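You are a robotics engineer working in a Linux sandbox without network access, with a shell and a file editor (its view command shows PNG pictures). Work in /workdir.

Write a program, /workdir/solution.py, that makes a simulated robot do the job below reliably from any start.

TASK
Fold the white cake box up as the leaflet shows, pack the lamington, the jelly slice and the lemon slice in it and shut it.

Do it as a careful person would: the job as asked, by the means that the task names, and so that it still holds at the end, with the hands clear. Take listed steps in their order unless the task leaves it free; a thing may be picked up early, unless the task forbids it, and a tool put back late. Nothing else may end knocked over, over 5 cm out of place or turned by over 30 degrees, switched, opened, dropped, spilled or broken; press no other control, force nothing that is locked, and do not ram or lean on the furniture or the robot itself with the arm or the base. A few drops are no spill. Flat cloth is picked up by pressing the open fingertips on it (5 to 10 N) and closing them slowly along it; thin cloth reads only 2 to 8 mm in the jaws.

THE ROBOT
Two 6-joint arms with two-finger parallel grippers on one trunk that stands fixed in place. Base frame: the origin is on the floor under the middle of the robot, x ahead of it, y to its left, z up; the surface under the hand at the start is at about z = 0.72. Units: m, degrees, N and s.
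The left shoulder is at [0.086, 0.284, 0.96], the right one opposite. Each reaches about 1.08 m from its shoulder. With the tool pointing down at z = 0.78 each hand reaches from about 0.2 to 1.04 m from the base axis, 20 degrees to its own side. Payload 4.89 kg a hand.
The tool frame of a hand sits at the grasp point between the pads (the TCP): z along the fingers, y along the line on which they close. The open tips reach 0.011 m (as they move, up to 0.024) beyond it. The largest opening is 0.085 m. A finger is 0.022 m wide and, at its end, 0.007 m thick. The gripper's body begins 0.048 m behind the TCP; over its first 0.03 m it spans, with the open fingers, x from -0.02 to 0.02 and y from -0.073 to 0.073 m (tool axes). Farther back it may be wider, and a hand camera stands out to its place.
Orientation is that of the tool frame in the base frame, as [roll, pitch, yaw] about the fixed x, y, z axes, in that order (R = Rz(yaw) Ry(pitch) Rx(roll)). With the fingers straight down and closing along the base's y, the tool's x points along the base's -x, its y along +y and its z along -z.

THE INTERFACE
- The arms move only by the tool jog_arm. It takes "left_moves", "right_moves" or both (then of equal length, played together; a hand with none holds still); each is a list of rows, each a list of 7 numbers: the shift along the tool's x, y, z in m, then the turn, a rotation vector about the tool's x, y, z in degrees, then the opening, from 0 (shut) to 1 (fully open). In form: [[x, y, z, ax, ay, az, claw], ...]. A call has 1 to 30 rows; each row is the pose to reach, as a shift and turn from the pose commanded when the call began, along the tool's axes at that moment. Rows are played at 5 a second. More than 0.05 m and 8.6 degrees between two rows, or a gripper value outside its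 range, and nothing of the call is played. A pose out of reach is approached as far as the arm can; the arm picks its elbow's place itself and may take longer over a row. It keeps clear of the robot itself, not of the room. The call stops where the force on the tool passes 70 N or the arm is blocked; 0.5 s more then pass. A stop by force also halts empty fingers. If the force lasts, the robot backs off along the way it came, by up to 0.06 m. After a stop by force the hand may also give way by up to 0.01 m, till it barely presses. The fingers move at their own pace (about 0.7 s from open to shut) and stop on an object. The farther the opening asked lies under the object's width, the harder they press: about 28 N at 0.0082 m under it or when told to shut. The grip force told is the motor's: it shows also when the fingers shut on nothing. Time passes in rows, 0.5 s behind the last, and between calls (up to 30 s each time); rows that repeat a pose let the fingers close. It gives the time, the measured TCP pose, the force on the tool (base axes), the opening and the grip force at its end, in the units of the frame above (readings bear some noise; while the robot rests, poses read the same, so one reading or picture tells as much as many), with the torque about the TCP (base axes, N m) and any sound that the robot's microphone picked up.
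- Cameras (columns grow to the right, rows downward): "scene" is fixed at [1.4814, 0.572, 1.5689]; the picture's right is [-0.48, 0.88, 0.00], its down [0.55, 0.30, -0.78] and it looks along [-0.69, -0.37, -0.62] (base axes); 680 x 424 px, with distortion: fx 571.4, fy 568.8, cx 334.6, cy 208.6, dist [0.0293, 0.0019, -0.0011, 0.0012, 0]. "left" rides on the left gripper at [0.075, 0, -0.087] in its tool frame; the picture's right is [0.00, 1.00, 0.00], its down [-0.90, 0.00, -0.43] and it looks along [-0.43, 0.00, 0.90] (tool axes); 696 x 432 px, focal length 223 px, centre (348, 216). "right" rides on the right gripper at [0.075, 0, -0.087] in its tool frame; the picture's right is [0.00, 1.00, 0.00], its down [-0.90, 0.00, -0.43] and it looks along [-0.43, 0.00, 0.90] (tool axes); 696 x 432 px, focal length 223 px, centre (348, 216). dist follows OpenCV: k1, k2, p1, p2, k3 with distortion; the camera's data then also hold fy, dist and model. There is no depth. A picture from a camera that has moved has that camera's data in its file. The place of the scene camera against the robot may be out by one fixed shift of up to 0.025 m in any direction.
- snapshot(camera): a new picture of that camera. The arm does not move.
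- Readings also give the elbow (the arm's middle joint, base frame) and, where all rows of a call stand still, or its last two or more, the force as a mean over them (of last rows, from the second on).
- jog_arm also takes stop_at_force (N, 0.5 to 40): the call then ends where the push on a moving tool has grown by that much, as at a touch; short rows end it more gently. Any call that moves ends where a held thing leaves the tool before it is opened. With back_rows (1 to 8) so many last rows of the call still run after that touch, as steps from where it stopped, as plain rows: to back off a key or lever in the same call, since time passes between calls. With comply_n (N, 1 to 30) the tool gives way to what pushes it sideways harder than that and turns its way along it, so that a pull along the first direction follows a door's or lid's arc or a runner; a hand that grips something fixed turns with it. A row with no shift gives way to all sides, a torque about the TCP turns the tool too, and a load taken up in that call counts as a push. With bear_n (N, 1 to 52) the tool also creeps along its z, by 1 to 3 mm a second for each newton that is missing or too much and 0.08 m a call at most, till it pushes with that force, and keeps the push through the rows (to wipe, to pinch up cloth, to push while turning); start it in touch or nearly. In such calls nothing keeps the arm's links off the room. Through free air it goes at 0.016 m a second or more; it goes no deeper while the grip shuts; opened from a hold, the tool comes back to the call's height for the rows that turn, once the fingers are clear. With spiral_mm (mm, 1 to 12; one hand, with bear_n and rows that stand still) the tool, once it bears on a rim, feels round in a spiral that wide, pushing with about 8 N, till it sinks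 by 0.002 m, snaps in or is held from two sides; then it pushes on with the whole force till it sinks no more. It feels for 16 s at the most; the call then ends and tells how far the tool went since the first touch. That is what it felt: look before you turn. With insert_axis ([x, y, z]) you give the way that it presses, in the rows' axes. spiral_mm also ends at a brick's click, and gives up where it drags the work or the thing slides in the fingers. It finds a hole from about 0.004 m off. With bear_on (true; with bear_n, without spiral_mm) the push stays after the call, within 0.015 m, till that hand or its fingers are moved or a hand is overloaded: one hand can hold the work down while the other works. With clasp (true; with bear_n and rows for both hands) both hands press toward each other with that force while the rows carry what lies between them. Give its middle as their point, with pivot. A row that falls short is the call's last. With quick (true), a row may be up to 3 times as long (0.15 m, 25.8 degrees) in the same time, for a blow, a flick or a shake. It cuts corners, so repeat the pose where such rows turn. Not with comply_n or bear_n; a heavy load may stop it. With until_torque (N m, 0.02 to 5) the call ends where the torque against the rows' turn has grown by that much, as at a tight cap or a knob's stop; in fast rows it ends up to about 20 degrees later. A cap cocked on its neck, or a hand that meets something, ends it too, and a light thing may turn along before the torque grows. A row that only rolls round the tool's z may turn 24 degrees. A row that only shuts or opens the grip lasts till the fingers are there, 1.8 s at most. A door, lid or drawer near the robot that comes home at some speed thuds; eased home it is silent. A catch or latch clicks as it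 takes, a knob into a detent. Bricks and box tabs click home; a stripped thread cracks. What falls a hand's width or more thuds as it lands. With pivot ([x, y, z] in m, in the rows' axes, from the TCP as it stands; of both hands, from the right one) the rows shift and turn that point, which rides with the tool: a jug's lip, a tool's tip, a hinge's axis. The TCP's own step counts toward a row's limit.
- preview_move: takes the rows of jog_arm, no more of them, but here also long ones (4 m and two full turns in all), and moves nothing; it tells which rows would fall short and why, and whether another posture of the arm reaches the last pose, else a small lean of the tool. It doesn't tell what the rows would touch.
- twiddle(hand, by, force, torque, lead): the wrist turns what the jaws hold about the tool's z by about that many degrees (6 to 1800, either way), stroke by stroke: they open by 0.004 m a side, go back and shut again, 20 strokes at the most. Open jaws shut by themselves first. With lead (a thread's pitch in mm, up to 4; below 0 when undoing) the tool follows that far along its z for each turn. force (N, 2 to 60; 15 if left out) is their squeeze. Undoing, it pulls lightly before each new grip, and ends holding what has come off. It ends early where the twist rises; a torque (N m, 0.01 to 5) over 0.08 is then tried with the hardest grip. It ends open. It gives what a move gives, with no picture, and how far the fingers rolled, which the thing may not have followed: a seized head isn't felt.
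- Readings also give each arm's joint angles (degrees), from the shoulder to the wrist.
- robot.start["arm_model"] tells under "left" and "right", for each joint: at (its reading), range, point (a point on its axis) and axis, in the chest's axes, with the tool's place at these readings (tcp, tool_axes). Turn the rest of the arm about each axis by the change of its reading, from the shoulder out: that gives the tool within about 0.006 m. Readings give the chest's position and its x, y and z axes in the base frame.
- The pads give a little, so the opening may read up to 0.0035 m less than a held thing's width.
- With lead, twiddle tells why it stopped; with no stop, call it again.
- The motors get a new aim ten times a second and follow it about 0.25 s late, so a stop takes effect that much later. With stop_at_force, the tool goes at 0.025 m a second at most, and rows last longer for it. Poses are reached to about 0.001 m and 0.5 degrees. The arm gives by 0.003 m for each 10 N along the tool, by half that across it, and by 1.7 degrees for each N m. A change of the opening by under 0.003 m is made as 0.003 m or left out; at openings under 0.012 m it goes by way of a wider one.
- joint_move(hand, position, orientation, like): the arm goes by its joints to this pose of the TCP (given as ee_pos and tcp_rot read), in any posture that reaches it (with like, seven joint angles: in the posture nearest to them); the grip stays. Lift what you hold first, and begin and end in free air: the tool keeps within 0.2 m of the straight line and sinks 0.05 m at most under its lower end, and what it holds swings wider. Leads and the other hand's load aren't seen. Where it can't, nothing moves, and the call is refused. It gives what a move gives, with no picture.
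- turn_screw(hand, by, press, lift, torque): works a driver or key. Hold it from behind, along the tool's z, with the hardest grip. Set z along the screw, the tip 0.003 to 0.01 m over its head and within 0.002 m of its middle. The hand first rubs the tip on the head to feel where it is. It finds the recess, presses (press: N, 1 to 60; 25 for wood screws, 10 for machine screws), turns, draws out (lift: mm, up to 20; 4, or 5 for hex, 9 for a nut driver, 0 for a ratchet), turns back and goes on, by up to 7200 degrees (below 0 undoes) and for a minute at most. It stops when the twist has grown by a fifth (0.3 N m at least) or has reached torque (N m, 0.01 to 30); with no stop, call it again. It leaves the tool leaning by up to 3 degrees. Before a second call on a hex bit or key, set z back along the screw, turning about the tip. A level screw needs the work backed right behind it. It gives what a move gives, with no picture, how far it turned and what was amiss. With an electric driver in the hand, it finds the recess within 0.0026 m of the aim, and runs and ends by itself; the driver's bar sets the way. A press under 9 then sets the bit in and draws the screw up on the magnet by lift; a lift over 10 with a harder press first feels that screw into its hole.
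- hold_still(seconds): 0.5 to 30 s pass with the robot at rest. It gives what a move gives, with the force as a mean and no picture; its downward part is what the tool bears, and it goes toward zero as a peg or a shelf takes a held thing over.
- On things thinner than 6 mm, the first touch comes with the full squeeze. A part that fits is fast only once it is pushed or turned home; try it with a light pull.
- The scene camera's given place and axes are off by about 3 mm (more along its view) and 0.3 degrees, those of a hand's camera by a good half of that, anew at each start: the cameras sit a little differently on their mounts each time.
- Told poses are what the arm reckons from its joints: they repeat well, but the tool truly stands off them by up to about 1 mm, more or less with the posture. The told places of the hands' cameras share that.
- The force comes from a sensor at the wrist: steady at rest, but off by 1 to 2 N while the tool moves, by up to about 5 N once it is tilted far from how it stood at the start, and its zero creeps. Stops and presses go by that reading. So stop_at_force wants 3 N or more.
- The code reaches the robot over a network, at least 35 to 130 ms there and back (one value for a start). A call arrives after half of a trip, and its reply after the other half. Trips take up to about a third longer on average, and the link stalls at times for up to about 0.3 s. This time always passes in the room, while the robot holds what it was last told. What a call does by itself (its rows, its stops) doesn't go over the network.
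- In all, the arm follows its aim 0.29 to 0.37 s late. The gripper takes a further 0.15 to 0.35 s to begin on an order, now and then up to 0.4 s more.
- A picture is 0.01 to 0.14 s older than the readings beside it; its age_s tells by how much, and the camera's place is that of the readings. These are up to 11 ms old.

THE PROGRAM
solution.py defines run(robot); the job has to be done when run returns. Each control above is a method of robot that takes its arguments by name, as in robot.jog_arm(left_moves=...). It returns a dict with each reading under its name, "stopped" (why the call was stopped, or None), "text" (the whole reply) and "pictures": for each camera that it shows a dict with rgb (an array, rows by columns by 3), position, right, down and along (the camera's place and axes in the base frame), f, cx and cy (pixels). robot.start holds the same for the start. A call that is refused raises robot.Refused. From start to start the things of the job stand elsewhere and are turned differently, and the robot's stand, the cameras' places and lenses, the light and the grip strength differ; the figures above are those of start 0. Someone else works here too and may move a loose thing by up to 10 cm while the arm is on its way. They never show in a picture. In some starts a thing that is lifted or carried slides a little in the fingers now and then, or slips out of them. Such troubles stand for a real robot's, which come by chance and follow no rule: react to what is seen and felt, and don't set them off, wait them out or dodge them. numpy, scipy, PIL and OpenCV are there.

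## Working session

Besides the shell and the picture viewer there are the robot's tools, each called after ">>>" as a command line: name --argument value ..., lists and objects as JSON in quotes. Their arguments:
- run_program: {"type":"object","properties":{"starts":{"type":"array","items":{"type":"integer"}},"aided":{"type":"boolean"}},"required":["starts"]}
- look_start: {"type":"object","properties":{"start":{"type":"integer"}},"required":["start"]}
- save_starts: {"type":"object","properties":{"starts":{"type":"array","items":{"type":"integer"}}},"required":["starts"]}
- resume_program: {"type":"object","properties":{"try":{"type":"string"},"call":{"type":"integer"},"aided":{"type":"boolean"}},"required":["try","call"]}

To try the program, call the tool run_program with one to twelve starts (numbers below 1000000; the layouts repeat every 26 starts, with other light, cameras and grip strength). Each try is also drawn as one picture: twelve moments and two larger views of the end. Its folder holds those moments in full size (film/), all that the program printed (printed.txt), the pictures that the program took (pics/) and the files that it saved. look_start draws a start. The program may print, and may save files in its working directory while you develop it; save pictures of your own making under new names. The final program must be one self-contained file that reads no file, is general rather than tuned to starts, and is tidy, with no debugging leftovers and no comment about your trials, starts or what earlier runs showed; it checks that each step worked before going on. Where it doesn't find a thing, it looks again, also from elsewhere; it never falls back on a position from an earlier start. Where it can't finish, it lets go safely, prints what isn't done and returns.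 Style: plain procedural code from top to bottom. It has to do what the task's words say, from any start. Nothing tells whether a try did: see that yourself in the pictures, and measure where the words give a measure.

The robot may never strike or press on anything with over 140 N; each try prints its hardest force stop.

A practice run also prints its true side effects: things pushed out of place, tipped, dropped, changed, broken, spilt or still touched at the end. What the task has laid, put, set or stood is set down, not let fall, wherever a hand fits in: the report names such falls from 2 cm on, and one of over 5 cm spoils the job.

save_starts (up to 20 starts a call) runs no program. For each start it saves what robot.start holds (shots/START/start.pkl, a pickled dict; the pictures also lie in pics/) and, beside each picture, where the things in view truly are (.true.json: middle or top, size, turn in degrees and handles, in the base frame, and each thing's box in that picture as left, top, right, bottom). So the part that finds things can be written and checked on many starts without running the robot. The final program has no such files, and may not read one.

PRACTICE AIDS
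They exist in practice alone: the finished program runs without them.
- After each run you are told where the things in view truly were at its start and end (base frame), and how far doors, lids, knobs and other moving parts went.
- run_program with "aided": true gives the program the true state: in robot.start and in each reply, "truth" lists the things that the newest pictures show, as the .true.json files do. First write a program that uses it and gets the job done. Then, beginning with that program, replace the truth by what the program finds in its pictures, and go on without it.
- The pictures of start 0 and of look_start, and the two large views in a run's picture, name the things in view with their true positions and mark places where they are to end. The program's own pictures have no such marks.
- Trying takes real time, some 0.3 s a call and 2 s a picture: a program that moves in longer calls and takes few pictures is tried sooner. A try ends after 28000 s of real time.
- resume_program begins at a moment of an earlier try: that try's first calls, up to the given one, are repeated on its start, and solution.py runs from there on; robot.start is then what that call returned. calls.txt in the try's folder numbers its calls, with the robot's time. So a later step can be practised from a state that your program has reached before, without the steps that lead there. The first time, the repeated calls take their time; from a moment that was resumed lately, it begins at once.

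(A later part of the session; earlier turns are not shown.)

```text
truly, at the start (base frame, m): white cake box middle [0.63, 0.129, 0.721], turned 111.0 degrees; lamington middle [0.946, 0.124, 0.743], turned 146.0 degrees; white cake box inside top [0.628, 0.129, 0.723], turned 111.0 degrees; jelly slice middle [0.9, 0.065, 0.742], turned 139.0 degrees; lemon slice middle [0.854, 0.006, 0.742], turned 144.0 degrees; cake box leaflet middle [0.645, -0.236, 0.853], turned -174.0 degrees; white cake box left lid wing middle [0.454, -0.041, 0.721], turned to 0.0 degrees (shut 90.0, open 0.0); white cake box left back ear middle [0.563, -0.011, 0.721], turned to 0.0 degrees (shut 90.0, open 0.0); white cake box right side middle [0.592, 0.231, 0.721], turned to -0.0 degrees (shut 90.0, open 0.0); white cake box right back ear middle [0.487, 0.191, 0.721], turned to 0.0 degrees (shut 90.0, open 0.0); white cake box right front ear middle [0.697, 0.27, 0.721], turned to -0.0 degrees (shut 90.0, open 0.0); white cake box left side middle [0.668, 0.028, 0.721], turned to -0.0 degrees (shut 90.0, open 0.0); white cake box lid middle [0.423, 0.051, 0.721], turned to 0.0 degrees (shut 90.0, open 0.0); white cake box back wall middle [0.524, 0.089, 0.721], turned to -0.0 degrees (shut 90.0, open 0.0); white cake box right lid wing middle [0.385, 0.141, 0.721], turned to 0.0 degrees (shut 90.0, open 0.0); white cake box front wall middle [0.736, 0.169, 0.721], turned to -0.0 degrees (shut 90.0, open 0.0)
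truly, at the end (base frame, m): white cake box middle [0.64, 0.131, 0.721], turned 112.0 degrees; lamington middle [0.655, 0.169, 0.736], turned -68.0 degrees; white cake box inside top [0.638, 0.131, 0.723], turned 112.0 degrees; jelly slice middle [0.595, 0.147, 0.735], turned -159.0 degrees; lemon slice middle [0.617, 0.089, 0.735], turned -159.0 degrees; cake box leaflet middle [0.645, -0.236, 0.853], turned -174.0 degrees; white cake box right lid wing middle [0.608, 0.201, 0.752], turned to 92.7 degrees (shut 90.0, open 0.0); white cake box right side middle [0.61, 0.207, 0.748], turned to 89.6 degrees (shut 90.0, open 0.0); white cake box right back ear middle [0.543, 0.149, 0.748], turned to 89.5 degrees (shut 90.0, open 0.0); white cake box lid middle [0.633, 0.129, 0.773], turned to 93.3 degrees (shut 90.0, open 0.0); white cake box right front ear middle [0.698, 0.211, 0.748], turned to 89.6 degrees (shut 90.0, open 0.0); white cake box wall top middle [0.717, 0.162, 0.775], turned to 90.2 degrees (shut 90.0, open 0.0); white cake box back wall middle [0.558, 0.099, 0.748], turned to 87.7 degrees (shut 90.0, open 0.0); white cake box lid flap middle [0.71, 0.159, 0.75], turned to 86.3 degrees (shut 90.0, open 0.0); white cake box inner wall middle [0.714, 0.161, 0.748], turned to 89.2 degrees (shut 90.0, open 0.0); white cake box front wall middle [0.72, 0.163, 0.748], turned to 89.5 degrees (shut 90.0, open 0.0)
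truly, parts that move: white cake box left lid wing turns from 90 (shut) to 0 (open) degrees: 0 at the start, 0 to 159.4 on the way, 92.4 at the end; white cake box left back ear turns from 90 (shut) to 0 (open) degrees: 0 at the start, -24 to 157.4 on the way, 89.5 at the end; white cake box right side turns from 90 (shut) to 0 (open) degrees: -0 at the start, -0 to 145.5 on the way, 89.6 at the end; white cake box right back ear turns from 90 (shut) to 0 (open) degrees: 0 at the start, -25.7 to 159 on the way, 89.5 at the end; white cake box right front ear turns from 90 (shut) to 0 (open) degrees: -0 at the start, -25.7 to 150.4 on the way, 89.6 at the end; white cake box left side turns from 90 (shut) to 0 (open) degrees: -0 at the start, -0 to 145 on the way, 89.5 at the end; white cake box lid turns from 90 (shut) to 0 (open) degrees: 0 at the start, -0.5 to 93.3 on the way, 93.3 at the end; white cake box back wall turns from 90 (shut) to 0 (open) degrees: -0 at the start, -0.1 to 87.7 on the way, 87.7 at the end
The box is folded, packed and shut.

start 131: the program ran to its end; ended at 908 s after 389 calls; force stops 0; side effects: none; picture: runs/052_start131/film.png
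truly, at the start (base frame, m): white cake box middle [0.637, 0.049, 0.721], turned 58.0 degrees; lamington middle [1.039, 0.031, 0.743], turned 155.0 degrees; white cake box inside top [0.635, 0.05, 0.723], turned 58.0 degrees; jelly slice middle [1.002, -0.034, 0.742], turned 148.0 degrees; lemon slice middle [0.966, -0.1, 0.742], turned 153.0 degrees; cake box leaflet middle [0.653, -0.266, 0.853], turned -173.0 degrees; white cake box left side middle [0.58, -0.042, 0.721], turned to -0.0 degrees (shut 90.0, open 0.0); white cake box left front ear middle [0.675, -0.102, 0.721], turned to -0.0 degrees (shut 90.0, open 0.0); white cake box right back ear middle [0.598, 0.201, 0.721], turned to 0.0 degrees (shut 90.0, open 0.0); white cake box right lid wing middle [0.497, 0.251, 0.721], turned to 0.0 degrees (shut 90.0, open 0.0); white cake box left back ear middle [0.484, 0.017, 0.721], turned to 0.0 degrees (shut 90.0, open 0.0); white cake box right side middle [0.694, 0.141, 0.721], turned to -0.0 degrees (shut 90.0, open 0.0); white cake box back wall middle [0.541, 0.109, 0.721], turned to -0.0 degrees (shut 90.0, open 0.0); white cake box lid middle [0.449, 0.166, 0.721], turned to 0.0 degrees (shut 90.0, open 0.0); white cake box front wall middle [0.733, -0.01, 0.721], turned to -0.0 degrees (shut 90.0, open 0.0); white cake box wall top middle [0.758, -0.026, 0.721], turned to -0.0 degrees (shut 90.0, open 0.0)
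truly, at the end (base frame, m): white cake box middle [0.549, -0.001, 0.721], turned -4.0 degrees; lamington middle [0.522, 0.033, 0.736], turned -3.0 degrees; white cake box inside top [0.549, 0.001, 0.723], turned -4.0 degrees; jelly slice middle [0.519, -0.029, 0.735], turned -92.0 degrees; lemon slice middle [0.575, -0.034, 0.735], turned -94.0 degrees; cake box leaflet middle [0.653, -0.266, 0.853], turned -173.0 degrees; white cake box wall top middle [0.544, -0.084, 0.774], turned to 92.8 degrees (shut 90.0, open 0.0); white cake box left back ear middle [0.502, 0.086, 0.748], turned to 89.5 degrees (shut 90.0, open 0.0); white cake box front wall middle [0.544, -0.087, 0.748], turned to 89.5 degrees (shut 90.0, open 0.0); white cake box back wall middle [0.555, 0.087, 0.748], turned to 87.7 degrees (shut 90.0, open 0.0); white cake box inner wall middle [0.544, -0.081, 0.748], turned to 87.7 degrees (shut 90.0, open 0.0); white cake box left front ear middle [0.492, -0.081, 0.748], turned to 89.6 degrees (shut 90.0, open 0.0); white cake box lid flap middle [0.545, -0.076, 0.748], turned to 84.6 degrees (shut 90.0, open 0.0); white cake box right back ear middle [0.607, 0.079, 0.748], turned to 89.5 degrees (shut 90.0, open 0.0); white cake box lid middle [0.55, 0.006, 0.772], turned to 93.8 degrees (shut 90.0, open 0.0); white cake box left lid wing middle [0.474, 0.008, 0.752], turned to 92.8 degrees (shut 90.0, open 0.0)
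truly, parts that move: white cake box left side turns from 90 (shut) to 0 (open) degrees: -0 at the start, -0 to 146.4 on the way, 89.6 at the end; white cake box left front ear turns from 90 (shut) to 0 (open) degrees: -0 at the start, -27.9 to 152.2 on the way, 89.6 at the end; white cake box right back ear turns from 90 (shut) to 0 (open) degrees: 0 at the start, -23.1 to 157.2 on the way, 89.5 at the end; white cake box right lid wing turns from 90 (shut) to 0 (open) degrees: 0 at the start, 0 to 159.4 on the way, 92.6 at the end; white cake box left back ear turns from 90 (shut) to 0 (open) degrees: 0 at the start, -27.9 to 158 on the way, 89.5 at the end; white cake box right side turns from 90 (shut) to 0 (open) degrees: -0 at the start, -0 to 144.6 on the way, 89.5 at the end; white cake box back wall turns from 90 (shut) to 0 (open) degrees: -0 at the start, -0.1 to 87.7 on the way, 87.7 at the end; white cake box lid turns from 90 (shut) to 0 (open) degrees: 0 at the start, -0.8 to 93.8 on the way, 93.8 at the end
The box is folded, packed and shut.

start 132: the program ran to its end; ended at 932 s after 400 calls; force stops 0; side effects: none; picture: runs/052_start132/film.png
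truly, at the start (base frame, m): white cake box middle [0.62, 0.078, 0.721], turned 103.0 degrees; lamington middle [0.948, 0.261, 0.743], turned 172.0 degrees; white cake box inside top [0.619, 0.078, 0.723], turned 103.0 degrees; jelly slice middle [0.933, 0.187, 0.742], turned 165.0 degrees; lemon slice middle [0.917, 0.114, 0.742], turned 170.0 degrees; cake box leaflet middle [0.623, -0.217, 0.853], turned -170.0 degrees; white cake box left side middle [0.645, -0.027, 0.721], turned to -0.0 degrees (shut 90.0, open 0.0); white cake box left front ear middle [0.755, -0.001, 0.721], turned to -0.0 degrees (shut 90.0, open 0.0); white cake box left back ear middle [0.536, -0.053, 0.721], turned to 0.0 degrees (shut 90.0, open 0.0); white cake box right back ear middle [0.486, 0.157, 0.721], turned to 0.0 degrees (shut 90.0, open 0.0); white cake box right side middle [0.595, 0.183, 0.721], turned to -0.0 degrees (shut 90.0, open 0.0); white cake box left lid wing middle [0.424, -0.069, 0.721], turned to 0.0 degrees (shut 90.0, open 0.0); white cake box front wall middle [0.73, 0.104, 0.721], turned to -0.0 degrees (shut 90.0, open 0.0); white cake box back wall middle [0.51, 0.052, 0.721], turned to -0.0 degrees (shut 90.0, open 0.0); white cake box wall top middle [0.759, 0.111, 0.721], turned to -0.0 degrees (shut 90.0, open 0.0); white cake box right front ear middle [0.705, 0.209, 0.721], turned to -0.0 degrees (shut 90.0, open 0.0)
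truly, at the end (base frame, m): white cake box inside top [0.549, 0.0, 0.723], turned 103.0 degrees; cake box leaflet middle [0.623, -0.217, 0.853], turned -170.0 degrees; white cake box right side middle [0.533, 0.08, 0.748], turned to 89.6 degrees (shut 90.0, open 0.0); white cake box right lid wing middle [0.53, 0.074, 0.751], turned to 92.7 degrees (shut 90.0, open 0.0); white cake box left side middle [0.568, -0.079, 0.748], turned to 89.6 degrees (shut 90.0, open 0.0); white cake box left lid wing middle [0.563, -0.075, 0.751], turned to 92.4 degrees (shut 90.0, open 0.0); white cake box wall top middle [0.632, 0.019, 0.775], turned to 87.0 degrees (shut 90.0, open 0.0); white cake box lid middle [0.544, -0.001, 0.772], turned to 94.2 degrees (shut 90.0, open 0.0); white cake box back wall middle [0.465, -0.019, 0.748], turned to 87.8 degrees (shut 90.0, open 0.0); white cake box left front ear middle [0.643, -0.033, 0.748], turned to 89.6 degrees (shut 90.0, open 0.0); white cake box inner wall middle [0.629, 0.018, 0.749], turned to 93.0 degrees (shut 90.0, open 0.0); white cake box lid flap middle [0.624, 0.017, 0.747], turned to 84.6 degrees (shut 90.0, open 0.0); white cake box front wall middle [0.635, 0.019, 0.748], turned to 89.5 degrees (shut 90.0, open 0.0); dusting cloth middle [0.822, -0.512, 0.773], its own corners [[0.719, -0.405, 0.774], [0.713, -0.609, 0.773], [0.919, -0.616, 0.773], [0.925, -0.411, 0.774]], 100% lying open
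truly, parts that move: white cake box left side turns from 90 (shut) to 0 (open) degrees: -0 at the start, -0 to 146.2 on the way, 89.6 at the end; white cake box left front ear turns from 90 (shut) to 0 (open) degrees: -0 at the start, -27.7 to 152.4 on the way, 89.6 at the end; white cake box left back ear turns from 90 (shut) to 0 (open) degrees: 0 at the start, -27.7 to 157 on the way, 89.5 at the end; white cake box right back ear turns from 90 (shut) to 0 (open) degrees: 0 at the start, -27.1 to 159.1 on the way, 89.5 at the end; white cake box right side turns from 90 (shut) to 0 (open) degrees: -0 at the start, -0 to 146.1 on the way, 89.6 at the end; white cake box left lid wing turns from 90 (shut) to 0 (open) degrees: 0 at the start, 0 to 159.5 on the way, 92.4 at the end; white cake box front wall turns from 90 (shut) to 0 (open) degrees: -0 at the start, -0 to 90.5 on the way, 89.5 at the end; white cake box back wall turns from 90 (shut) to 0 (open) degrees: -0 at the start, -0.1 to 87.8 on the way, 87.8 at the end
The box is folded, packed and shut.

start 133: the program ran to its end; ended at 1201 s after 536 calls; force stops 0; side effects: jelly slice broken; picture: runs/052_start133/film.png
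truly, at the start (base frame, m): white cake box middle [0.667, 0.008, 0.721], turned 47.0 degrees; lamington middle [1.04, -0.093, 0.743], turned 11.0 degrees; white cake box inside top [0.666, 0.009, 0.723], turned 47.0 degrees; jelly slice middle [1.031, -0.019, 0.742], turned 4.0 degrees; lemon slice middle [1.023, 0.056, 0.742], turned 9.0 degrees; cake box leaflet middle [0.616, -0.332, 0.853], turned 179.0 degrees; white cake box right lid wing middle [0.57, 0.232, 0.721], turned to 0.0 degrees (shut 90.0, open 0.0); white cake box lid middle [0.505, 0.159, 0.721], turned to 0.0 degrees (shut 90.0, open 0.0); white cake box right back ear middle [0.658, 0.163, 0.721], turned to 0.0 degrees (shut 90.0, open 0.0); white cake box back wall middle [0.584, 0.085, 0.721], turned to -0.0 degrees (shut 90.0, open 0.0); white cake box lid flap middle [0.43, 0.229, 0.721], turned to 0.0 degrees (shut 90.0, open 0.0); white cake box left lid wing middle [0.436, 0.09, 0.721], turned to 0.0 degrees (shut 90.0, open 0.0); white cake box left back ear middle [0.511, 0.006, 0.721], turned to 0.0 degrees (shut 90.0, open 0.0); white cake box left front ear middle [0.675, -0.148, 0.721], turned to -0.0 degrees (shut 90.0, open 0.0); white cake box right side middle [0.741, 0.087, 0.721], turned to -0.0 degrees (shut 90.0, open 0.0); white cake box left side middle [0.593, -0.071, 0.721], turned to -0.0 degrees (shut 90.0, open 0.0)
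truly, at the end (base frame, m): white cake box middle [0.546, -0.002, 0.721], turned -29.0 degrees; cake box leaflet middle [0.616, -0.332, 0.853], turned 179.0 degrees; white cake box wall top middle [0.506, -0.075, 0.774], turned to 94.3 degrees (shut 90.0, open 0.0); white cake box left back ear middle [0.54, 0.096, 0.748], turned to 89.4 degrees (shut 90.0, open 0.0); white cake box lid flap middle [0.51, -0.068, 0.767], turned to 90.1 degrees (shut 90.0, open 0.0); white cake box front wall middle [0.505, -0.078, 0.748], turned to 89.5 degrees (shut 90.0, open 0.0); white cake box inner wall middle [0.508, -0.072, 0.748], turned to 85.8 degrees (shut 90.0, open 0.0); white cake box back wall middle [0.588, 0.075, 0.748], turned to 87.2 degrees (shut 90.0, open 0.0); white cake box left lid wing middle [0.481, 0.037, 0.761], turned to 92.3 degrees (shut 90.0, open 0.0); white cake box lid middle [0.55, 0.005, 0.782], turned to 87.7 degrees (shut 90.0, open 0.0); white cake box left side middle [0.475, 0.037, 0.748], turned to 89.8 degrees (shut 90.0, open 0.0); white cake box right lid wing middle [0.615, -0.036, 0.761], turned to 90.3 degrees (shut 90.0, open 0.0); white cake box right side middle [0.618, -0.041, 0.748], turned to 89.8 degrees (shut 90.0, open 0.0)
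truly, parts that move: white cake box right lid wing turns from 90 (shut) to 0 (open) degrees: 0 at the start, 0 to 156.6 on the way, 90.3 at the end; white cake box lid turns from 90 (shut) to 0 (open) degrees: 0 at the start, -1 to 88.7 on the way, 87.7 at the end; white cake box right back ear turns from 90 (shut) to 0 (open) degrees: 0 at the start, -23.9 to 158.8 on the way, 89.4 at the end; white cake box back wall turns from 90 (shut) to 0 (open) degrees: -0 at the start, -0.1 to 87.2 on the way, 87.2 at the end; white cake box lid flap turns from 90 (shut) to 0 (open) degrees: 0 at the start, 0 to 119.6 on the way, 90.1 at the end; white cake box left lid wing turns from 90 (shut) to 0 (open) degrees: 0 at the start, 0 to 159.4 on the way, 92.3 at the end; white cake box left back ear turns from 90 (shut) to 0 (open) degrees: 0 at the start, -25.1 to 157.8 on the way, 89.4 at the end; white cake box left front ear turns from 90 (shut) to 0 (open) degrees: -0 at the start, -25.1 to 152.6 on the way, 89.6 at the end
jelly slice: the cake did not get down
cakes: the cake did not get down
Stopped: lid did not come right. Not done: lid.

start 134: the program ran to its end; ended at 937 s after 384 calls; force stops 0; side effects: none; picture: runs/052_start134/film.png
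truly, at the start (base frame, m): white cake box middle [0.721, 0.145, 0.721], turned 16.0 degrees; lamington middle [0.987, 0.142, 0.743], turned 28.0 degrees; white cake box inside top [0.721, 0.146, 0.723], turned 16.0 degrees; jelly slice middle [0.957, 0.211, 0.742], turned 21.0 degrees; lemon slice middle [0.927, 0.279, 0.742], turned 26.0 degrees; cake box leaflet middle [0.659, -0.255, 0.853], turned -180.0 degrees; white cake box left front ear middle [0.648, 0.007, 0.721], turned to -0.0 degrees (shut 90.0, open 0.0); white cake box inner wall middle [0.769, -0.021, 0.721], turned to -0.0 degrees (shut 90.0, open 0.0); white cake box wall top middle [0.761, 0.007, 0.721], turned to -0.0 degrees (shut 90.0, open 0.0); white cake box front wall middle [0.752, 0.036, 0.721], turned to -0.0 degrees (shut 90.0, open 0.0); white cake box left side middle [0.617, 0.115, 0.721], turned to -0.0 degrees (shut 90.0, open 0.0); white cake box lid flap middle [0.632, 0.457, 0.721], turned to -0.0 degrees (shut 90.0, open 0.0); white cake box left lid wing middle [0.566, 0.334, 0.721], turned to 0.0 degrees (shut 90.0, open 0.0); white cake box lid middle [0.66, 0.357, 0.721], turned to 0.0 degrees (shut 90.0, open 0.0); white cake box right front ear middle [0.856, 0.066, 0.721], turned to -0.0 degrees (shut 90.0, open 0.0); white cake box right lid wing middle [0.753, 0.388, 0.721], turned to 0.0 degrees (shut 90.0, open 0.0)
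truly, at the end (base frame, m): white cake box middle [0.615, 0.005, 0.721], turned 75.0 degrees; lamington middle [0.616, 0.036, 0.736], turned 165.0 degrees; jelly slice middle [0.572, -0.02, 0.735], turned -104.0 degrees; lemon slice middle [0.633, -0.037, 0.735], turned -105.0 degrees; cake box leaflet middle [0.659, -0.255, 0.853], turned -180.0 degrees; white cake box left side middle [0.594, -0.074, 0.748], turned to 89.5 degrees (shut 90.0, open 0.0); white cake box left lid wing middle [0.591, -0.068, 0.751], turned to 91.6 degrees (shut 90.0, open 0.0); white cake box right lid wing middle [0.63, 0.079, 0.751], turned to 93.0 degrees (shut 90.0, open 0.0); white cake box right side middle [0.635, 0.084, 0.748], turned to 89.5 degrees (shut 90.0, open 0.0); white cake box back wall middle [0.53, 0.027, 0.748], turned to 88.2 degrees (shut 90.0, open 0.0); white cake box left back ear middle [0.521, -0.025, 0.748], turned to 89.5 degrees (shut 90.0, open 0.0); white cake box lid middle [0.608, 0.007, 0.772], turned to 93.5 degrees (shut 90.0, open 0.0); dusting cloth middle [0.822, -0.512, 0.773], its own corners [[0.719, -0.405, 0.774], [0.713, -0.609, 0.773], [0.919, -0.616, 0.773], [0.925, -0.411, 0.774]], 100% lying open
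truly, parts that move: white cake box left front ear turns from 90 (shut) to 0 (open) degrees: -0 at the start, -24.3 to 150.7 on the way, 89.6 at the end; white cake box inner wall turns from 90 (shut) to 0 (open) degrees: -0 at the start, -0 to 108 on the way, 92.1 at the end; white cake box wall top turns from 90 (shut) to 0 (open) degrees: -0 at the start, -0 to 144.8 on the way, 87.5 at the end; white cake box front wall turns from 90 (shut) to 0 (open) degrees: -0 at the start, -0 to 90.5 on the way, 89.5 at the end; white cake box left side turns from 90 (shut) to 0 (open) degrees: -0 at the start, -0 to 145 on the way, 89.5 at the end; white cake box lid flap turns from 90 (shut) to 0 (open) degrees: -0 at the start, -0 to 117.9 on the way, 86.1 at the end; white cake box left lid wing turns from 90 (shut) to 0 (open) degrees: 0 at the start, 0 to 158.2 on the way, 91.6 at the end; white cake box lid turns from 90 (shut) to 0 (open) degrees: 0 at the start, -0.6 to 93.5 on the way, 93.5 at the end
The box is folded, packed and shut.

start 138: the program ran to its end; ended at 964 s after 395 calls; force stops 0; side effects: none; picture: runs/052_start138/film.png
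truly, at the start (base frame, m): white cake box middle [0.685, 0.086, 0.721], turned 5.0 degrees; lamington middle [0.995, 0.187, 0.743], turned 51.0 degrees; white cake box inside top [0.685, 0.088, 0.723], turned 5.0 degrees; jelly slice middle [0.94, 0.238, 0.742], turned 44.0 degrees; lemon slice middle [0.885, 0.29, 0.742], turned 49.0 degrees; cake box leaflet middle [0.658, -0.242, 0.853], turned -177.0 degrees; white cake box lid flap middle [0.657, 0.409, 0.721], turned to 0.0 degrees (shut 90.0, open 0.0); white cake box lid middle [0.666, 0.307, 0.721], turned to 0.0 degrees (shut 90.0, open 0.0); white cake box left lid wing middle [0.568, 0.301, 0.721], turned to 0.0 degrees (shut 90.0, open 0.0); white cake box right lid wing middle [0.763, 0.318, 0.721], turned to 0.0 degrees (shut 90.0, open 0.0); white cake box inner wall middle [0.701, -0.086, 0.721], turned to -0.0 degrees (shut 90.0, open 0.0); white cake box left front ear middle [0.588, -0.035, 0.721], turned to -0.0 degrees (shut 90.0, open 0.0); white cake box wall top middle [0.698, -0.057, 0.721], turned to -0.0 degrees (shut 90.0, open 0.0); white cake box front wall middle [0.695, -0.027, 0.721], turned to -0.0 degrees (shut 90.0, open 0.0); white cake box back wall middle [0.676, 0.199, 0.721], turned to -0.0 degrees (shut 90.0, open 0.0); white cake box left back ear middle [0.568, 0.189, 0.721], turned to 0.0 degrees (shut 90.0, open 0.0)
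truly, at the end (base frame, m): white cake box inside top [0.551, 0.002, 0.723], turned -13.0 degrees; cake box leaflet middle [0.659, -0.244, 0.853], turned -177.0 degrees; white cake box wall top middle [0.533, -0.081, 0.774], turned to 92.2 degrees (shut 90.0, open 0.0); white cake box front wall middle [0.532, -0.084, 0.748], turned to 89.5 degrees (shut 90.0, open 0.0); white cake box back wall middle [0.57, 0.086, 0.748], turned to 87.7 degrees (shut 90.0, open 0.0); white cake box inner wall middle [0.534, -0.078, 0.748], turned to 88.3 degrees (shut 90.0, open 0.0); white cake box lid flap middle [0.534, -0.073, 0.749], turned to 84.9 degrees (shut 90.0, open 0.0); white cake box right back ear middle [0.62, 0.071, 0.748], turned to 89.5 degrees (shut 90.0, open 0.0); white cake box lid middle [0.552, 0.008, 0.773], turned to 93.5 degrees (shut 90.0, open 0.0); white cake box left lid wing middle [0.477, 0.021, 0.752], turned to 92.0 degrees (shut 90.0, open 0.0); white cake box left side middle [0.471, 0.018, 0.748], turned to 89.5 degrees (shut 90.0, open 0.0); white cake box right lid wing middle [0.626, -0.012, 0.752], turned to 92.4 degrees (shut 90.0, open 0.0); white cake box right side middle [0.631, -0.017, 0.748], turned to 89.5 degrees (shut 90.0, open 0.0); dusting cloth middle [0.822, -0.512, 0.773], its own corners [[0.719, -0.405, 0.774], [0.713, -0.609, 0.773], [0.919, -0.616, 0.773], [0.925, -0.411, 0.774]], 100% lying open
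truly, parts that move: white cake box lid flap turns from 90 (shut) to 0 (open) degrees: 0 at the start, 0 to 118.5 on the way, 84.9 at the end; white cake box lid turns from 90 (shut) to 0 (open) degrees: 0 at the start, -0.6 to 93.6 on the way, 93.5 at the end; white cake box left lid wing turns from 90 (shut) to 0 (open) degrees: 0 at the start, 0 to 158.7 on the way, 92 at the end; white cake box right lid wing turns from 90 (shut) to 0 (open) degrees: 0 at the start, 0 to 159.4 on the way, 92.4 at the end; white cake box inner wall turns from 90 (shut) to 0 (open) degrees: -0 at the start, -0 to 108.7 on the way, 88.3 at the end; white cake box left front ear turns from 90 (shut) to 0 (open) degrees: -0 at the start, -26.4 to 151.6 on the way, 89.6 at the end; white cake box wall top turns from 90 (shut) to 0 (open) degrees: -0 at the start, -0 to 144 on the way, 92.2 at the end; white cake box front wall turns from 90 (shut) to 0 (open) degrees: -0 at the start, -0 to 90.5 on the way, 89.5 at the end
The box is folded, packed and shut.
```

```bash
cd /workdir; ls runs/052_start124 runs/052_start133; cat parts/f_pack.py
```

```text
runs/052_start124:
calls.txt
film
film.png
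pics
printed.txt
solution.py

runs/052_start133:
calls.txt
film
film.png
pics
printed.txt
solution.py


# ---------------------------------------------------------------- the cakes

CAKE_WIDTH = BLOCKS[CAKES[0]][1]
GRIP, NOTCH = CAKE_WIDTH - 3, 3.1    # the gap that holds a cake with 2 to 3 N, and the least step that the fingers make
CAKE_LEANS, CAKE_SKEWS = range(-48, 49, 6), range(-40, 41, 10)
# The fingers need room beside each cake, so the first goes crosswise and the others side by side behind it.
SLOTS = dict(zip(CAKES, ([(31, 0, 90), (31, 28, 90), (31, -28, 90)], [(-34, 31, 0)], [(-34, -31, 0)])))
ANY_SLOT = [(a, b, 0) for a in (-34, 0, 34) for b in range(-48, 49, 12)]
ANY_SLOT += [(b, a, 90) for a, b, _ in ANY_SLOT]


def cake_span(skew):
    """The gap at which pads that stand this much askew touch a cake."""
    return CAKE_WIDTH / cosd(skew) + 22 * np.abs(np.tan(np.radians(skew)))


def astride(hand, places, base, skews, slack, touched):
    """Poses with the fingers astride a cake at one of these places, with their lean, skew, room and place."""
    number, flip, skew, lean = np.array(list(itertools.product(range(len(places)), (0, 180), skews, CAKE_LEANS))).T
    places = np.array(places)[number]
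    yaw = places[:, 2] + flip + skew
    ahead = np.stack([cosd(yaw), sind(yaw), 0 * yaw], 1)
    tips = places * [1, 1, 0] + np.outer(base + 6 + 11 * np.abs(sind(lean)), UP) - 10 * sind(lean)[:, None] * ahead
    poses = pose_at(tips, yaw, lean[:, None] * ahead, CAKE_WIDTH / JAW, place=(0, 0, 0))
    poses[:, 6] = np.minimum((cake_span(skew) + slack) / JAW, 1)
    arm = arm_spheres(hand, np.stack([poses, raised(poses, 120)], 1).reshape(-1, 7))
    room = np.min([room_clearance(arm, touched), clearance(arm, standing_card()) + 8, clearance(arm, packed_cakes()) + 3], 0)
    return SimpleNamespace(poses=poses, leans=lean, skews=skew, room=room.reshape(-1, 2).min(1), places=places)


def packed_cakes():
    """A search tree of the tops of the cakes in the box."""
    tops = [to_base(to_base(block_top(name), place) - S.table * UP) for name, place in S.packed.items()]
    return cKDTree(np.vstack(tops)) if tops else None


def best_transfer(name, picks, slots, enough):
    """The best way of taking a cake to one of these slots (in the box frame), as far as they are free."""
    frame = (*to_base((-2, 0, 0))[:2], S.box[2])
    places = np.array([(*to_base((x, y, 0), frame)[:2], frame[2] + yaw) for x, y, yaw in slots])
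    if S.packed:
        places = places[packed_cakes().query(placed(block_top(name), places))[0].min(1) > 7]
    best = SimpleNamespace(score=-1000)
    for hand, pick in picks.items():
        if len(places) and pick.room.max() > -6:
            drop = astride(hand, places, CARD + 1, (0,), 7, ())
            tilt = np.abs(pick.leans[:, None] - drop.leans)
            ease = pick.room.clip(max=20) + 3 * pick.room.clip(max=0) - 0.1 * np.abs(pick.leans) - 0.4 * np.abs(pick.skews)
            score = 4 + drop.room.clip(max=7) + (ease[:, None] - 0.4 * tilt if enough == np.inf else 0)
            score = np.where((pick.room[:, None] > -6) & (drop.room > 0) & (tilt < 25), score, -1000)
            i, j = np.unravel_index(score.argmax(), score.shape)
            if score[i, j] > best.score:
                best = SimpleNamespace(score=score[i, j], name=name, hand=hand, pick=pick.poses[i], drop=drop.poses[j],
                                       slot=drop.places[j], lean=pick.leans[i], skew=pick.skews[i])
    return best


def packing_plan(_, enough=np.inf):
    """How to take the next cake and where to set it down, in a layout that suits all the cakes left; None if there is none."""
    names = [name for name in CAKES if name not in S.packed]
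    picks = {name: {hand: astride(hand, [S.blocks[name][0]], S.blocks[name][1], CAKE_SKEWS, 14, (name, "board")) for hand in HANDS}
             for name in names}
    plans = []
    for turn in range(0, 360, 90):
        slots = {name: [(*(turn_about(UP, turn) @ [x, y, 0])[:2], yaw + turn) for x, y, yaw in SLOTS[name]] for name in names}
        layout = [best_transfer(name, picks[name], slots[name], enough) for name in names]
        layout[0].score = min(transfer.score for transfer in layout)
        plans.append(layout[0])
    best = max(plans, key=lambda plan: plan.score)
    if best.score == -1000 and S.packed:
        best = best_transfer(names[0], picks[names[0]], ANY_SLOT, enough)
    return best if best.score > -1000 else None


def with_gap(pose, gap):
    return np.array([*pose[:6], gap / JAW])


def feels_cake(hand):
    """Whether the fingers press on something; the force is so small that it takes a few readings to tell."""
    forces = []
    for _ in range(4):
        dwell(0.5)
        forces.append(S.last[hand + "_gripper_force"])
    note("  grip", gap_of(hand), forces)
    return np.mean(forces) > 0.75


def holds_cake(hand):
    """Whether the fingers hold a cake, if need be after closing by one more step, which does not crush it yet."""
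    if feels_cake(hand):
        return True
    stroke(hand, [with_gap(S.pose[hand], GRIP - NOTCH)] * 3)
    return feels_cake(hand)


def take_cake(hand, name, pick, skew):
    """Come down astride a cake and close the fingers step by step, till they hold it without denting it."""
    glide([{hand: drawn_back(pick, 55)}], speed=20.0)
    if stroke(hand, [pick], step=4.0, stop_at_force=4):
        raise Failed(f"the fingers met something at the {name}")
    for gap in np.arange(GRIP, cake_span(skew) + 4, NOTCH)[::-1]:
        stroke(hand, [with_gap(pick, gap)] * 3)
    if not holds_cake(hand):
        raise Failed(f"the {name} was not between the fingers")
    S.carrier = hand
    del S.obstacles[name]


def carry(hand, goal, lean):
    """Lift the cake no higher than the card on its way asks, and bring it over the goal."""
    card = standing_card()
    way = np.linspace(S.pose[hand][:2], goal[:2], 20)
    near = np.linalg.norm(card.data[:, None, :2] - way, axis=2).min(1) < 70
    height = max(card.data[near, 2].max(initial=0) - S.table, WALL + CARD) + 45 + 20 * abs(sind(lean))
    for _ in range(5):
        try:
            glide([{hand: overhead(hand, S.pose[hand], height)}], speed=20.0)
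            travel({hand: [*raised(goal, height)[:6], S.pose[hand][6]]}, height, speed=25.0)
            arrived = True
        except Loose:
            arrived = False
        if not holds_cake(hand):
            raise Failed("the cake slipped out of the fingers")
        if arrived:
            return
    raise Failed("the cake does not sit safely in the fingers")


def set_down(hand, pose):
    """Lower the cake and let go of it, unless it meets something on the way."""
    grip = S.pose[hand][6]
    stroke(hand, [[*raised(pose, S.pose[hand][2] - S.table)[:6], grip]])
    for above, step in ((10, 4.0), (0, 2.0)):
        stopped = stroke(hand, [[*pose[:6] + [0, 0, above, 0, 0, 0], grip]], step, stop_at_force=5)
        if stopped:
            break
    note("  set down", stopped, force(hand), S.pose[hand][2] - pose[2])
    if S.pose[hand][2] > pose[2] + 14:
        raise Failed("the cake did not get down")
    stroke(hand, [with_gap(S.pose[hand], max(gap_of(hand), CAKE_WIDTH - 3) + 10)] * 4)
    S.carrier = None
    glide([{hand: raised(S.pose[hand], 150)}], speed=20.0)


def count_as_packed(name):
    """Count a cake as packed if it lies on the box's floor, clear of where the wings and the flap will come down."""
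    place = np.array([*to_box([*S.blocks[name][0][:2], 0])[:2], S.blocks[name][0][2] - S.box[2]])
    if np.abs(to_base(block_top(name), place)[:, :2] + [3, 0]).max() < 75:
        S.packed[name] = place
        note_obstacles()


def reach_cake(step):
    """Bring a hand over the next cake and see that it still lies there; give the plan and the pose for taking it."""
    confirmed = False
    for _ in range(5):
        plan = make_room(step)
        name, hand, planned = plan.name, plan.hand, S.blocks[plan.name][0]
        note(name, round(plan.score), hand, "slot", to_box([*plan.slot[:2], 0]).round(), "lean", plan.lean, "skew", plan.skew)
        travel({hand: overhead(hand, drawn_back(plan.pick, 100), 105), other(hand): parked(other(hand))})
        if confirmed or see_cake(name, [hand]) and apart(planned, S.blocks[name][0]) < 15:
            return plan, shifted(plan.pick, planned, S.blocks[name][0])
        find_cakes()
        confirmed = apart(planned, S.blocks[name][0]) < 8      # other views show it where this one could not
    raise Failed(f"the {name} could not be reached")


def pack_cake(step):
    """Take the next cake gently by its long sides and set it down in the box."""
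    plan, pick = reach_cake(step)
    name, hand, box = plan.name, plan.hand, S.box
    take_cake(hand, name, pick, plan.skew)
    try:
        carry(hand, plan.drop, plan.lean)
        if not (see_box(HANDS) or see_box(CAMERAS)) or apart(box, S.box) > 15:
            raise Failed("the box was not where it had been")
        set_down(hand, shifted(plan.drop, box, S.box))
    except Failed as trouble:
        print(f"{name}: {trouble}")
        if holds_cake(hand):
            carry(hand, pick, plan.lean)
            set_down(hand, pick)
        else:
            S.blocks[name] = np.array([*S.pose[hand][:2], S.blocks[name][0][2]]), 0
            clear_hands()
        find_box()
        if not find_cake(name):
            raise Failed(f"the {name} was not found") from trouble
    else:
        S.blocks[name] = plan.slot + S.box - box, CARD
        if not see_cake(name, [hand], 20, 0.6):
            find_cake(name)     # if it shows nowhere else, it lies where the fingers were felt to let go of it
    count_as_packed(name)
```

```bash
cd /workdir && cat parts/d_things.py; head -c 1500 runs/052_start124/calls.txt
```

```text
# ---------------------------------------------------------------- seeing the other things

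# Length, width and height of the blocks on the table.
BLOCKS = {"lamington": (70, 38, 26), "jelly slice": (70, 38, 25), "lemon slice": (70, 38, 23), "board": (100, 240, 10)}
CAKES = list(BLOCKS)[:3]
BOARD_TOP = BLOCKS["board"][2]
# The leaflet leans back; in its frame x is the way that it faces.
LEAFLET = np.array([[96, 210, 2], [96, -210, 2], [-38, -210, 265], [-38, 210, 265]], float)


def tints(view, blur=0.7):
    """For each pixel: red over green and green over blue, both as logarithms and less the camera's colour cast."""
    red, green, blue = cv2.split(np.log(cv2.GaussianBlur(view.rgb, (0, 0), blur) + 5))
    return red - green - S.casts[view.camera][0], green - blue - S.casts[view.camera][1]


def learn_casts(views):
    """Learn the colour cast of each camera from the blank, which is white."""
    seen = {camera: [np.zeros((1, 2))] for camera in CAMERAS}
    for view, white, points, weights in blank_probes(views, 15):
        pixels = project(view, to_base(points[weights > 0]))[None]
        seen[view.camera].append(np.stack([sample(tint, pixels) for tint in tints(view)], -1)[sample(white, pixels) > 0.99])
    S.casts = {camera: S.casts[camera] + np.median(np.vstack(seen[camera]), 0) for camera in CAMERAS}


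def likeness(name, view, burnt):
    """For each pixel, from 0 to 1, how much it looks like this block, or like the lemon slice burnt out to white."""
    red, yellow = tints(view)
    if burnt:
        like = (cv2.GaussianBlur(view.rgb[..., 2], (0, 0), 0.7) - 150) / 100
    elif name == "lamington":
        grain = cv2.cornerMinEigenVal(np.log(view.light + 20), 5)
        speckle = cv2.medianBlur(np.sqrt(np.maximum(grain, 0)), 5)
        like = np.clip([(speckle - 0.015) / 0.035, (0.58 - np.add(*tints(view, 2.0))) / 0.2], 0, 1).prod(0)
        like = cv2.GaussianBlur(cv2.erode(like, np.ones((3, 3))), (0, 0), 1.0)
    else:
        like = {"jelly slice": (red - 2 * yellow + 0.05) / 0.9, "lemon slice": (yellow - red - 0.15) / 0.3,
                "board": (yellow - red + 0.2) / 0.25}[name]
    return np.where(view.free, np.clip(like, 0, 1), 0.2)


def block_probes(name, images, base, gap, near=None):
    """Probes just inside and outside a block's outline; near a known place they allow for the sides that show."""
    length, width, height = BLOCKS[name]
    rows = outline_points(both_halves([(length / 2, width / 2), (-length / 2, width / 2)]), 2 + gap)
    edge, out = rows[:, 0] + (base + height) * UP, rows[:, 2]
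    probes = []
    for view, image in images:
        rim = edge.copy()
        if near is not None:
            rim[((to_box(eye(view)[0], near) - edge) * out).sum(1) > 0, 2] = base
        inner = rim if name == "lamington" else edge       # only the lamington's sides are like its top
        pairs = np.vstack([inner - gap * out, rim + gap * out])
        probes.append((view, image, pairs, np.repeat([1, -1], len(edge)) / len(edge)))
    return probes


def search_block(name, views, base, middle, reach, burnt=False):
    """The place of a block that stands at this height within reach of a point, and how plainly the best view shows it."""
    images = [(view, likeness(name, view, burnt)) for view in views]
    places = place_grid((*middle[:2], 0), (reach, reach, 82.5), (10, 10, 15))
    inside = on_table(places[:, :2])
    place, _ = best_place(block_probes(name, images, base, 9), places[inside >= min(inside.max(), 25)])
    for gap, span, step in ((5, (28, 28, 15), (4, 4, 3)), (2.5, (8, 8, 4), (2, 2, 2)), (1.2, (3, 3, 3), (0.5, 0.5, 1))):
        place, _ = best_place(block_probes(name, images, base, gap, place), place_grid(place, span, step))
    ample, gap = (0.8, 8) if name == "lamington" else (0.35, 6)     # glare washes the colours out, but not the coconut
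    plain = 0.0
    for view, image, points, _ in block_probes(name, images, base, gap, place):
        pixels = project(view, placed(points, place[None])).reshape(2, -1, 2)
        contrast = np.subtract(*sample(image, pixels)) * sample(view.free, pixels).min(0)
        plain = max(plain, np.clip(contrast / ample, -1, 1).mean())
    if name == "lemon slice" and base == BOARD_TOP and plain < 0.9 and not burnt:
        white = search_block(name, views, base, middle, min(reach, 100), True)
        if white[1] > 0.9:
            return white
    return place, plain if on_table(place[:2]) > 15 else 0.0


def leaflet_edges(place):
    """The function that lists the edges of the leaflet for a view."""
    corners = to_base(LEAFLET, place)
    share = np.linspace(0.04, 0.96, 24)[:, None]
    points = np.vstack([a + (b - a) * share for a, b in zip(corners, np.roll(corners, -1, 0))])
    along = np.repeat(np.roll(corners, -1, 0) - corners, len(share), 0)
    along /= np.linalg.norm(along, axis=1, keepdims=True)
    outward = np.stack([along, -np.roll(along, -len(share), 0)], 1)
    return lambda view, test: (points, outward, np.ones(len(points), bool))


def search_leaflet(views):
    """The place of the leaflet: the one white sheet of its size besides the blank."""
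    points, outward, _ = leaflet_edges((0, 0, 0))(None, True)
    points, outward = to_box(points[::3], (0, 0, 0)), outward[::3, 1]
    points = np.vstack([points - 60 * outward, points - 20 * outward, points + 25 * outward])
    probes = []
    for view in views:
        image = view.white.copy()
        for _, _, _, outline in PANELS.values():
            cv2.fillPoly(image, [project(view, to_base(np.pad(outline, ((0, 0), (0, 1))))).astype(np.int32)], 0)
        probes.append((view, image, points, np.repeat([0.5, 0.5, -1], len(outward))))
    places = place_grid((800, 0, 0), (450, 600, 175), (25, 25, 10))
    place, _ = best_place(probes, places[on_table(places[:, :2]) > 0])
    place, _ = best_place(probes, place_grid(place, (30, 30, 10), (6, 6, 2)))
    place, found = fit_edges(views, leaflet_edges, place, (20, 20, 8))
    return place, sum(f.hit.sum() for f in found)


def find_table(views):
    """The near right and far left corners of the table's top, which has the colour that lies round the blank."""
    cells = place_grid((800, 0, 0), (700, 900, 0), (10, 10, 1)).reshape(-1, 141, 3) + [0, 0, S.table]
    hues = []
    for view in views:
        pixels = project(view, cells)
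        red, yellow = (sample(tint, pixels) for tint in tints(view, 1.5))
        hues.append(np.where((sample(view.free, pixels) > 0.99) & (red + yellow > 0.28), np.arctan2(yellow, red), np.nan))
    hues = np.array(hues)
    by_blank = np.linalg.norm(cells - to_base((0, 0, 0)), axis=2) < 250
    votes = np.nansum(np.sign(0.22 - np.abs(hues - np.nanmedian(hues[:, by_blank]))), 0).clip(-2, 2) - 0.1
    total = np.pad(votes.cumsum(0).cumsum(1), (1, 0))
    best = (-np.inf, None)
    for low, high in itertools.combinations(range(len(total)), 2):
        strip = total[high] - total[low]
        gain = strip - np.minimum.accumulate(strip)
        if gain.max() > best[0]:
            best = (gain.max(), [cells[low, strip[:gain.argmax() + 1].argmin(), :2], cells[high - 1, gain.argmax() - 1, :2]])
    return np.array(best[1])


def on_table(points):
    """How far each point lies inside the table's edges."""
    return np.minimum(points[..., :2] - S.corners[0], S.corners[1] - points[..., :2]).min(-1)


def block_top(name):
    """Points all over the top of a block."""
    length, width, height = BLOCKS[name]
    return np.mgrid[-length / 2:length / 2:11j, -width / 2:width / 2:complex(width // 9 + 1), :1].reshape(3, -1).T + height * UP


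def note_obstacles():
    """Search trees of the leaflet with its stand, and of the board with the cakes that lie about."""
    share = np.linspace(0, 1, 22)[:, None]
    sheet = np.vstack([np.linspace(a, b, 30) for a, b in zip(LEAFLET[0] * share + LEAFLET[3] * (1 - share),
                                                             LEAFLET[1] * share + LEAFLET[2] * (1 - share))])
    S.obstacles = {"leaflet": cKDTree(to_base(np.vstack([sheet, sheet[::3] * [1.4, 1, 0] - [38, 0, 0]]), S.leaflet))}
    for name, (place, base) in S.blocks.items():
        if name not in S.packed:
            S.obstacles[name] = cKDTree(to_base(block_top(name) + base * UP, place))
1 1.7 s jog_arm
2 3.9 s jog_arm
3 4.0 s snapshot
4 4.1 s snapshot
5 7.8 s jog_arm
6 7.9 s snapshot
7 8.1 s snapshot
8 14.1 s jog_arm
9 14.1 s snapshot
10 14.2 s snapshot
11 18.0 s jog_arm
12 18.1 s snapshot
13 18.2 s snapshot
14 20.9 s jog_arm
15 21.0 s snapshot
16 41.2 s jog_arm
17 41.3 s snapshot
18 45.1 s jog_arm
19 45.2 s snapshot
20 49.0 s jog_arm
21 49.1 s snapshot
22 52.9 s jog_arm
23 53.0 s snapshot
24 56.9 s jog_arm
25 56.9 s snapshot
26 60.7 s jog_arm
27 60.8 s snapshot
28 64.7 s jog_arm
29 64.7 s snapshot
30 70.2 s jog_arm
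31 70.3 s snapshot
32 70.4 s snapshot
33 71.4 s jog_arm
34 75.1 s jog_arm
35 76.8 s jog_arm
36 78.3 s jog_arm
37 78.4 s snapshot
38 80.2 s jog_arm
39 82.2 s jog_arm
40 84.2 s jog_arm
41 87.5 s jog_arm
42 89.6 s jog_arm
43 93.5 s jog_arm
44 97.3 s jog_arm
45 102.8 s hold_still
46 106.7 s jog_arm
47 108.4 s jog_arm
48 110.1 s jog_arm
49 114.0 s jog_arm
50 114.1 s snapshot
51 121.8 s jog_arm
52 121.8 s snapshot
53 122.0 s snapshot
54 123.0 s jog_arm
55 126.7 s jog_arm
56 128.5 s jog_arm
57 130.1 s jog_arm
58 130.1 s snapshot
59 132.2 s jog_arm
60 134.1 s jog_arm
61 136.1 s jog_arm
62 137.2 s jog_arm
63 140.5 s jog_arm
64 142.6 s jog_arm
65 146.6 s jog_arm
66 150.3 s jog_arm
67 155.9 s hold_still
68 158.8 s jog_arm
69 160.5 s jog_arm
70 162.2 s jog_arm
71 167.3 s jog_arm
72 167.4 s snapshot
73 173.5 s jog_arm
74 173.6 s snapshot
75 173.7 s snapshot
76 174.7 s jog_arm
77 178.5 s jog_arm
78 180.0 s jog_arm
79 181.6 s jog_arm
80 181.6 s snapshot
81 183.
```

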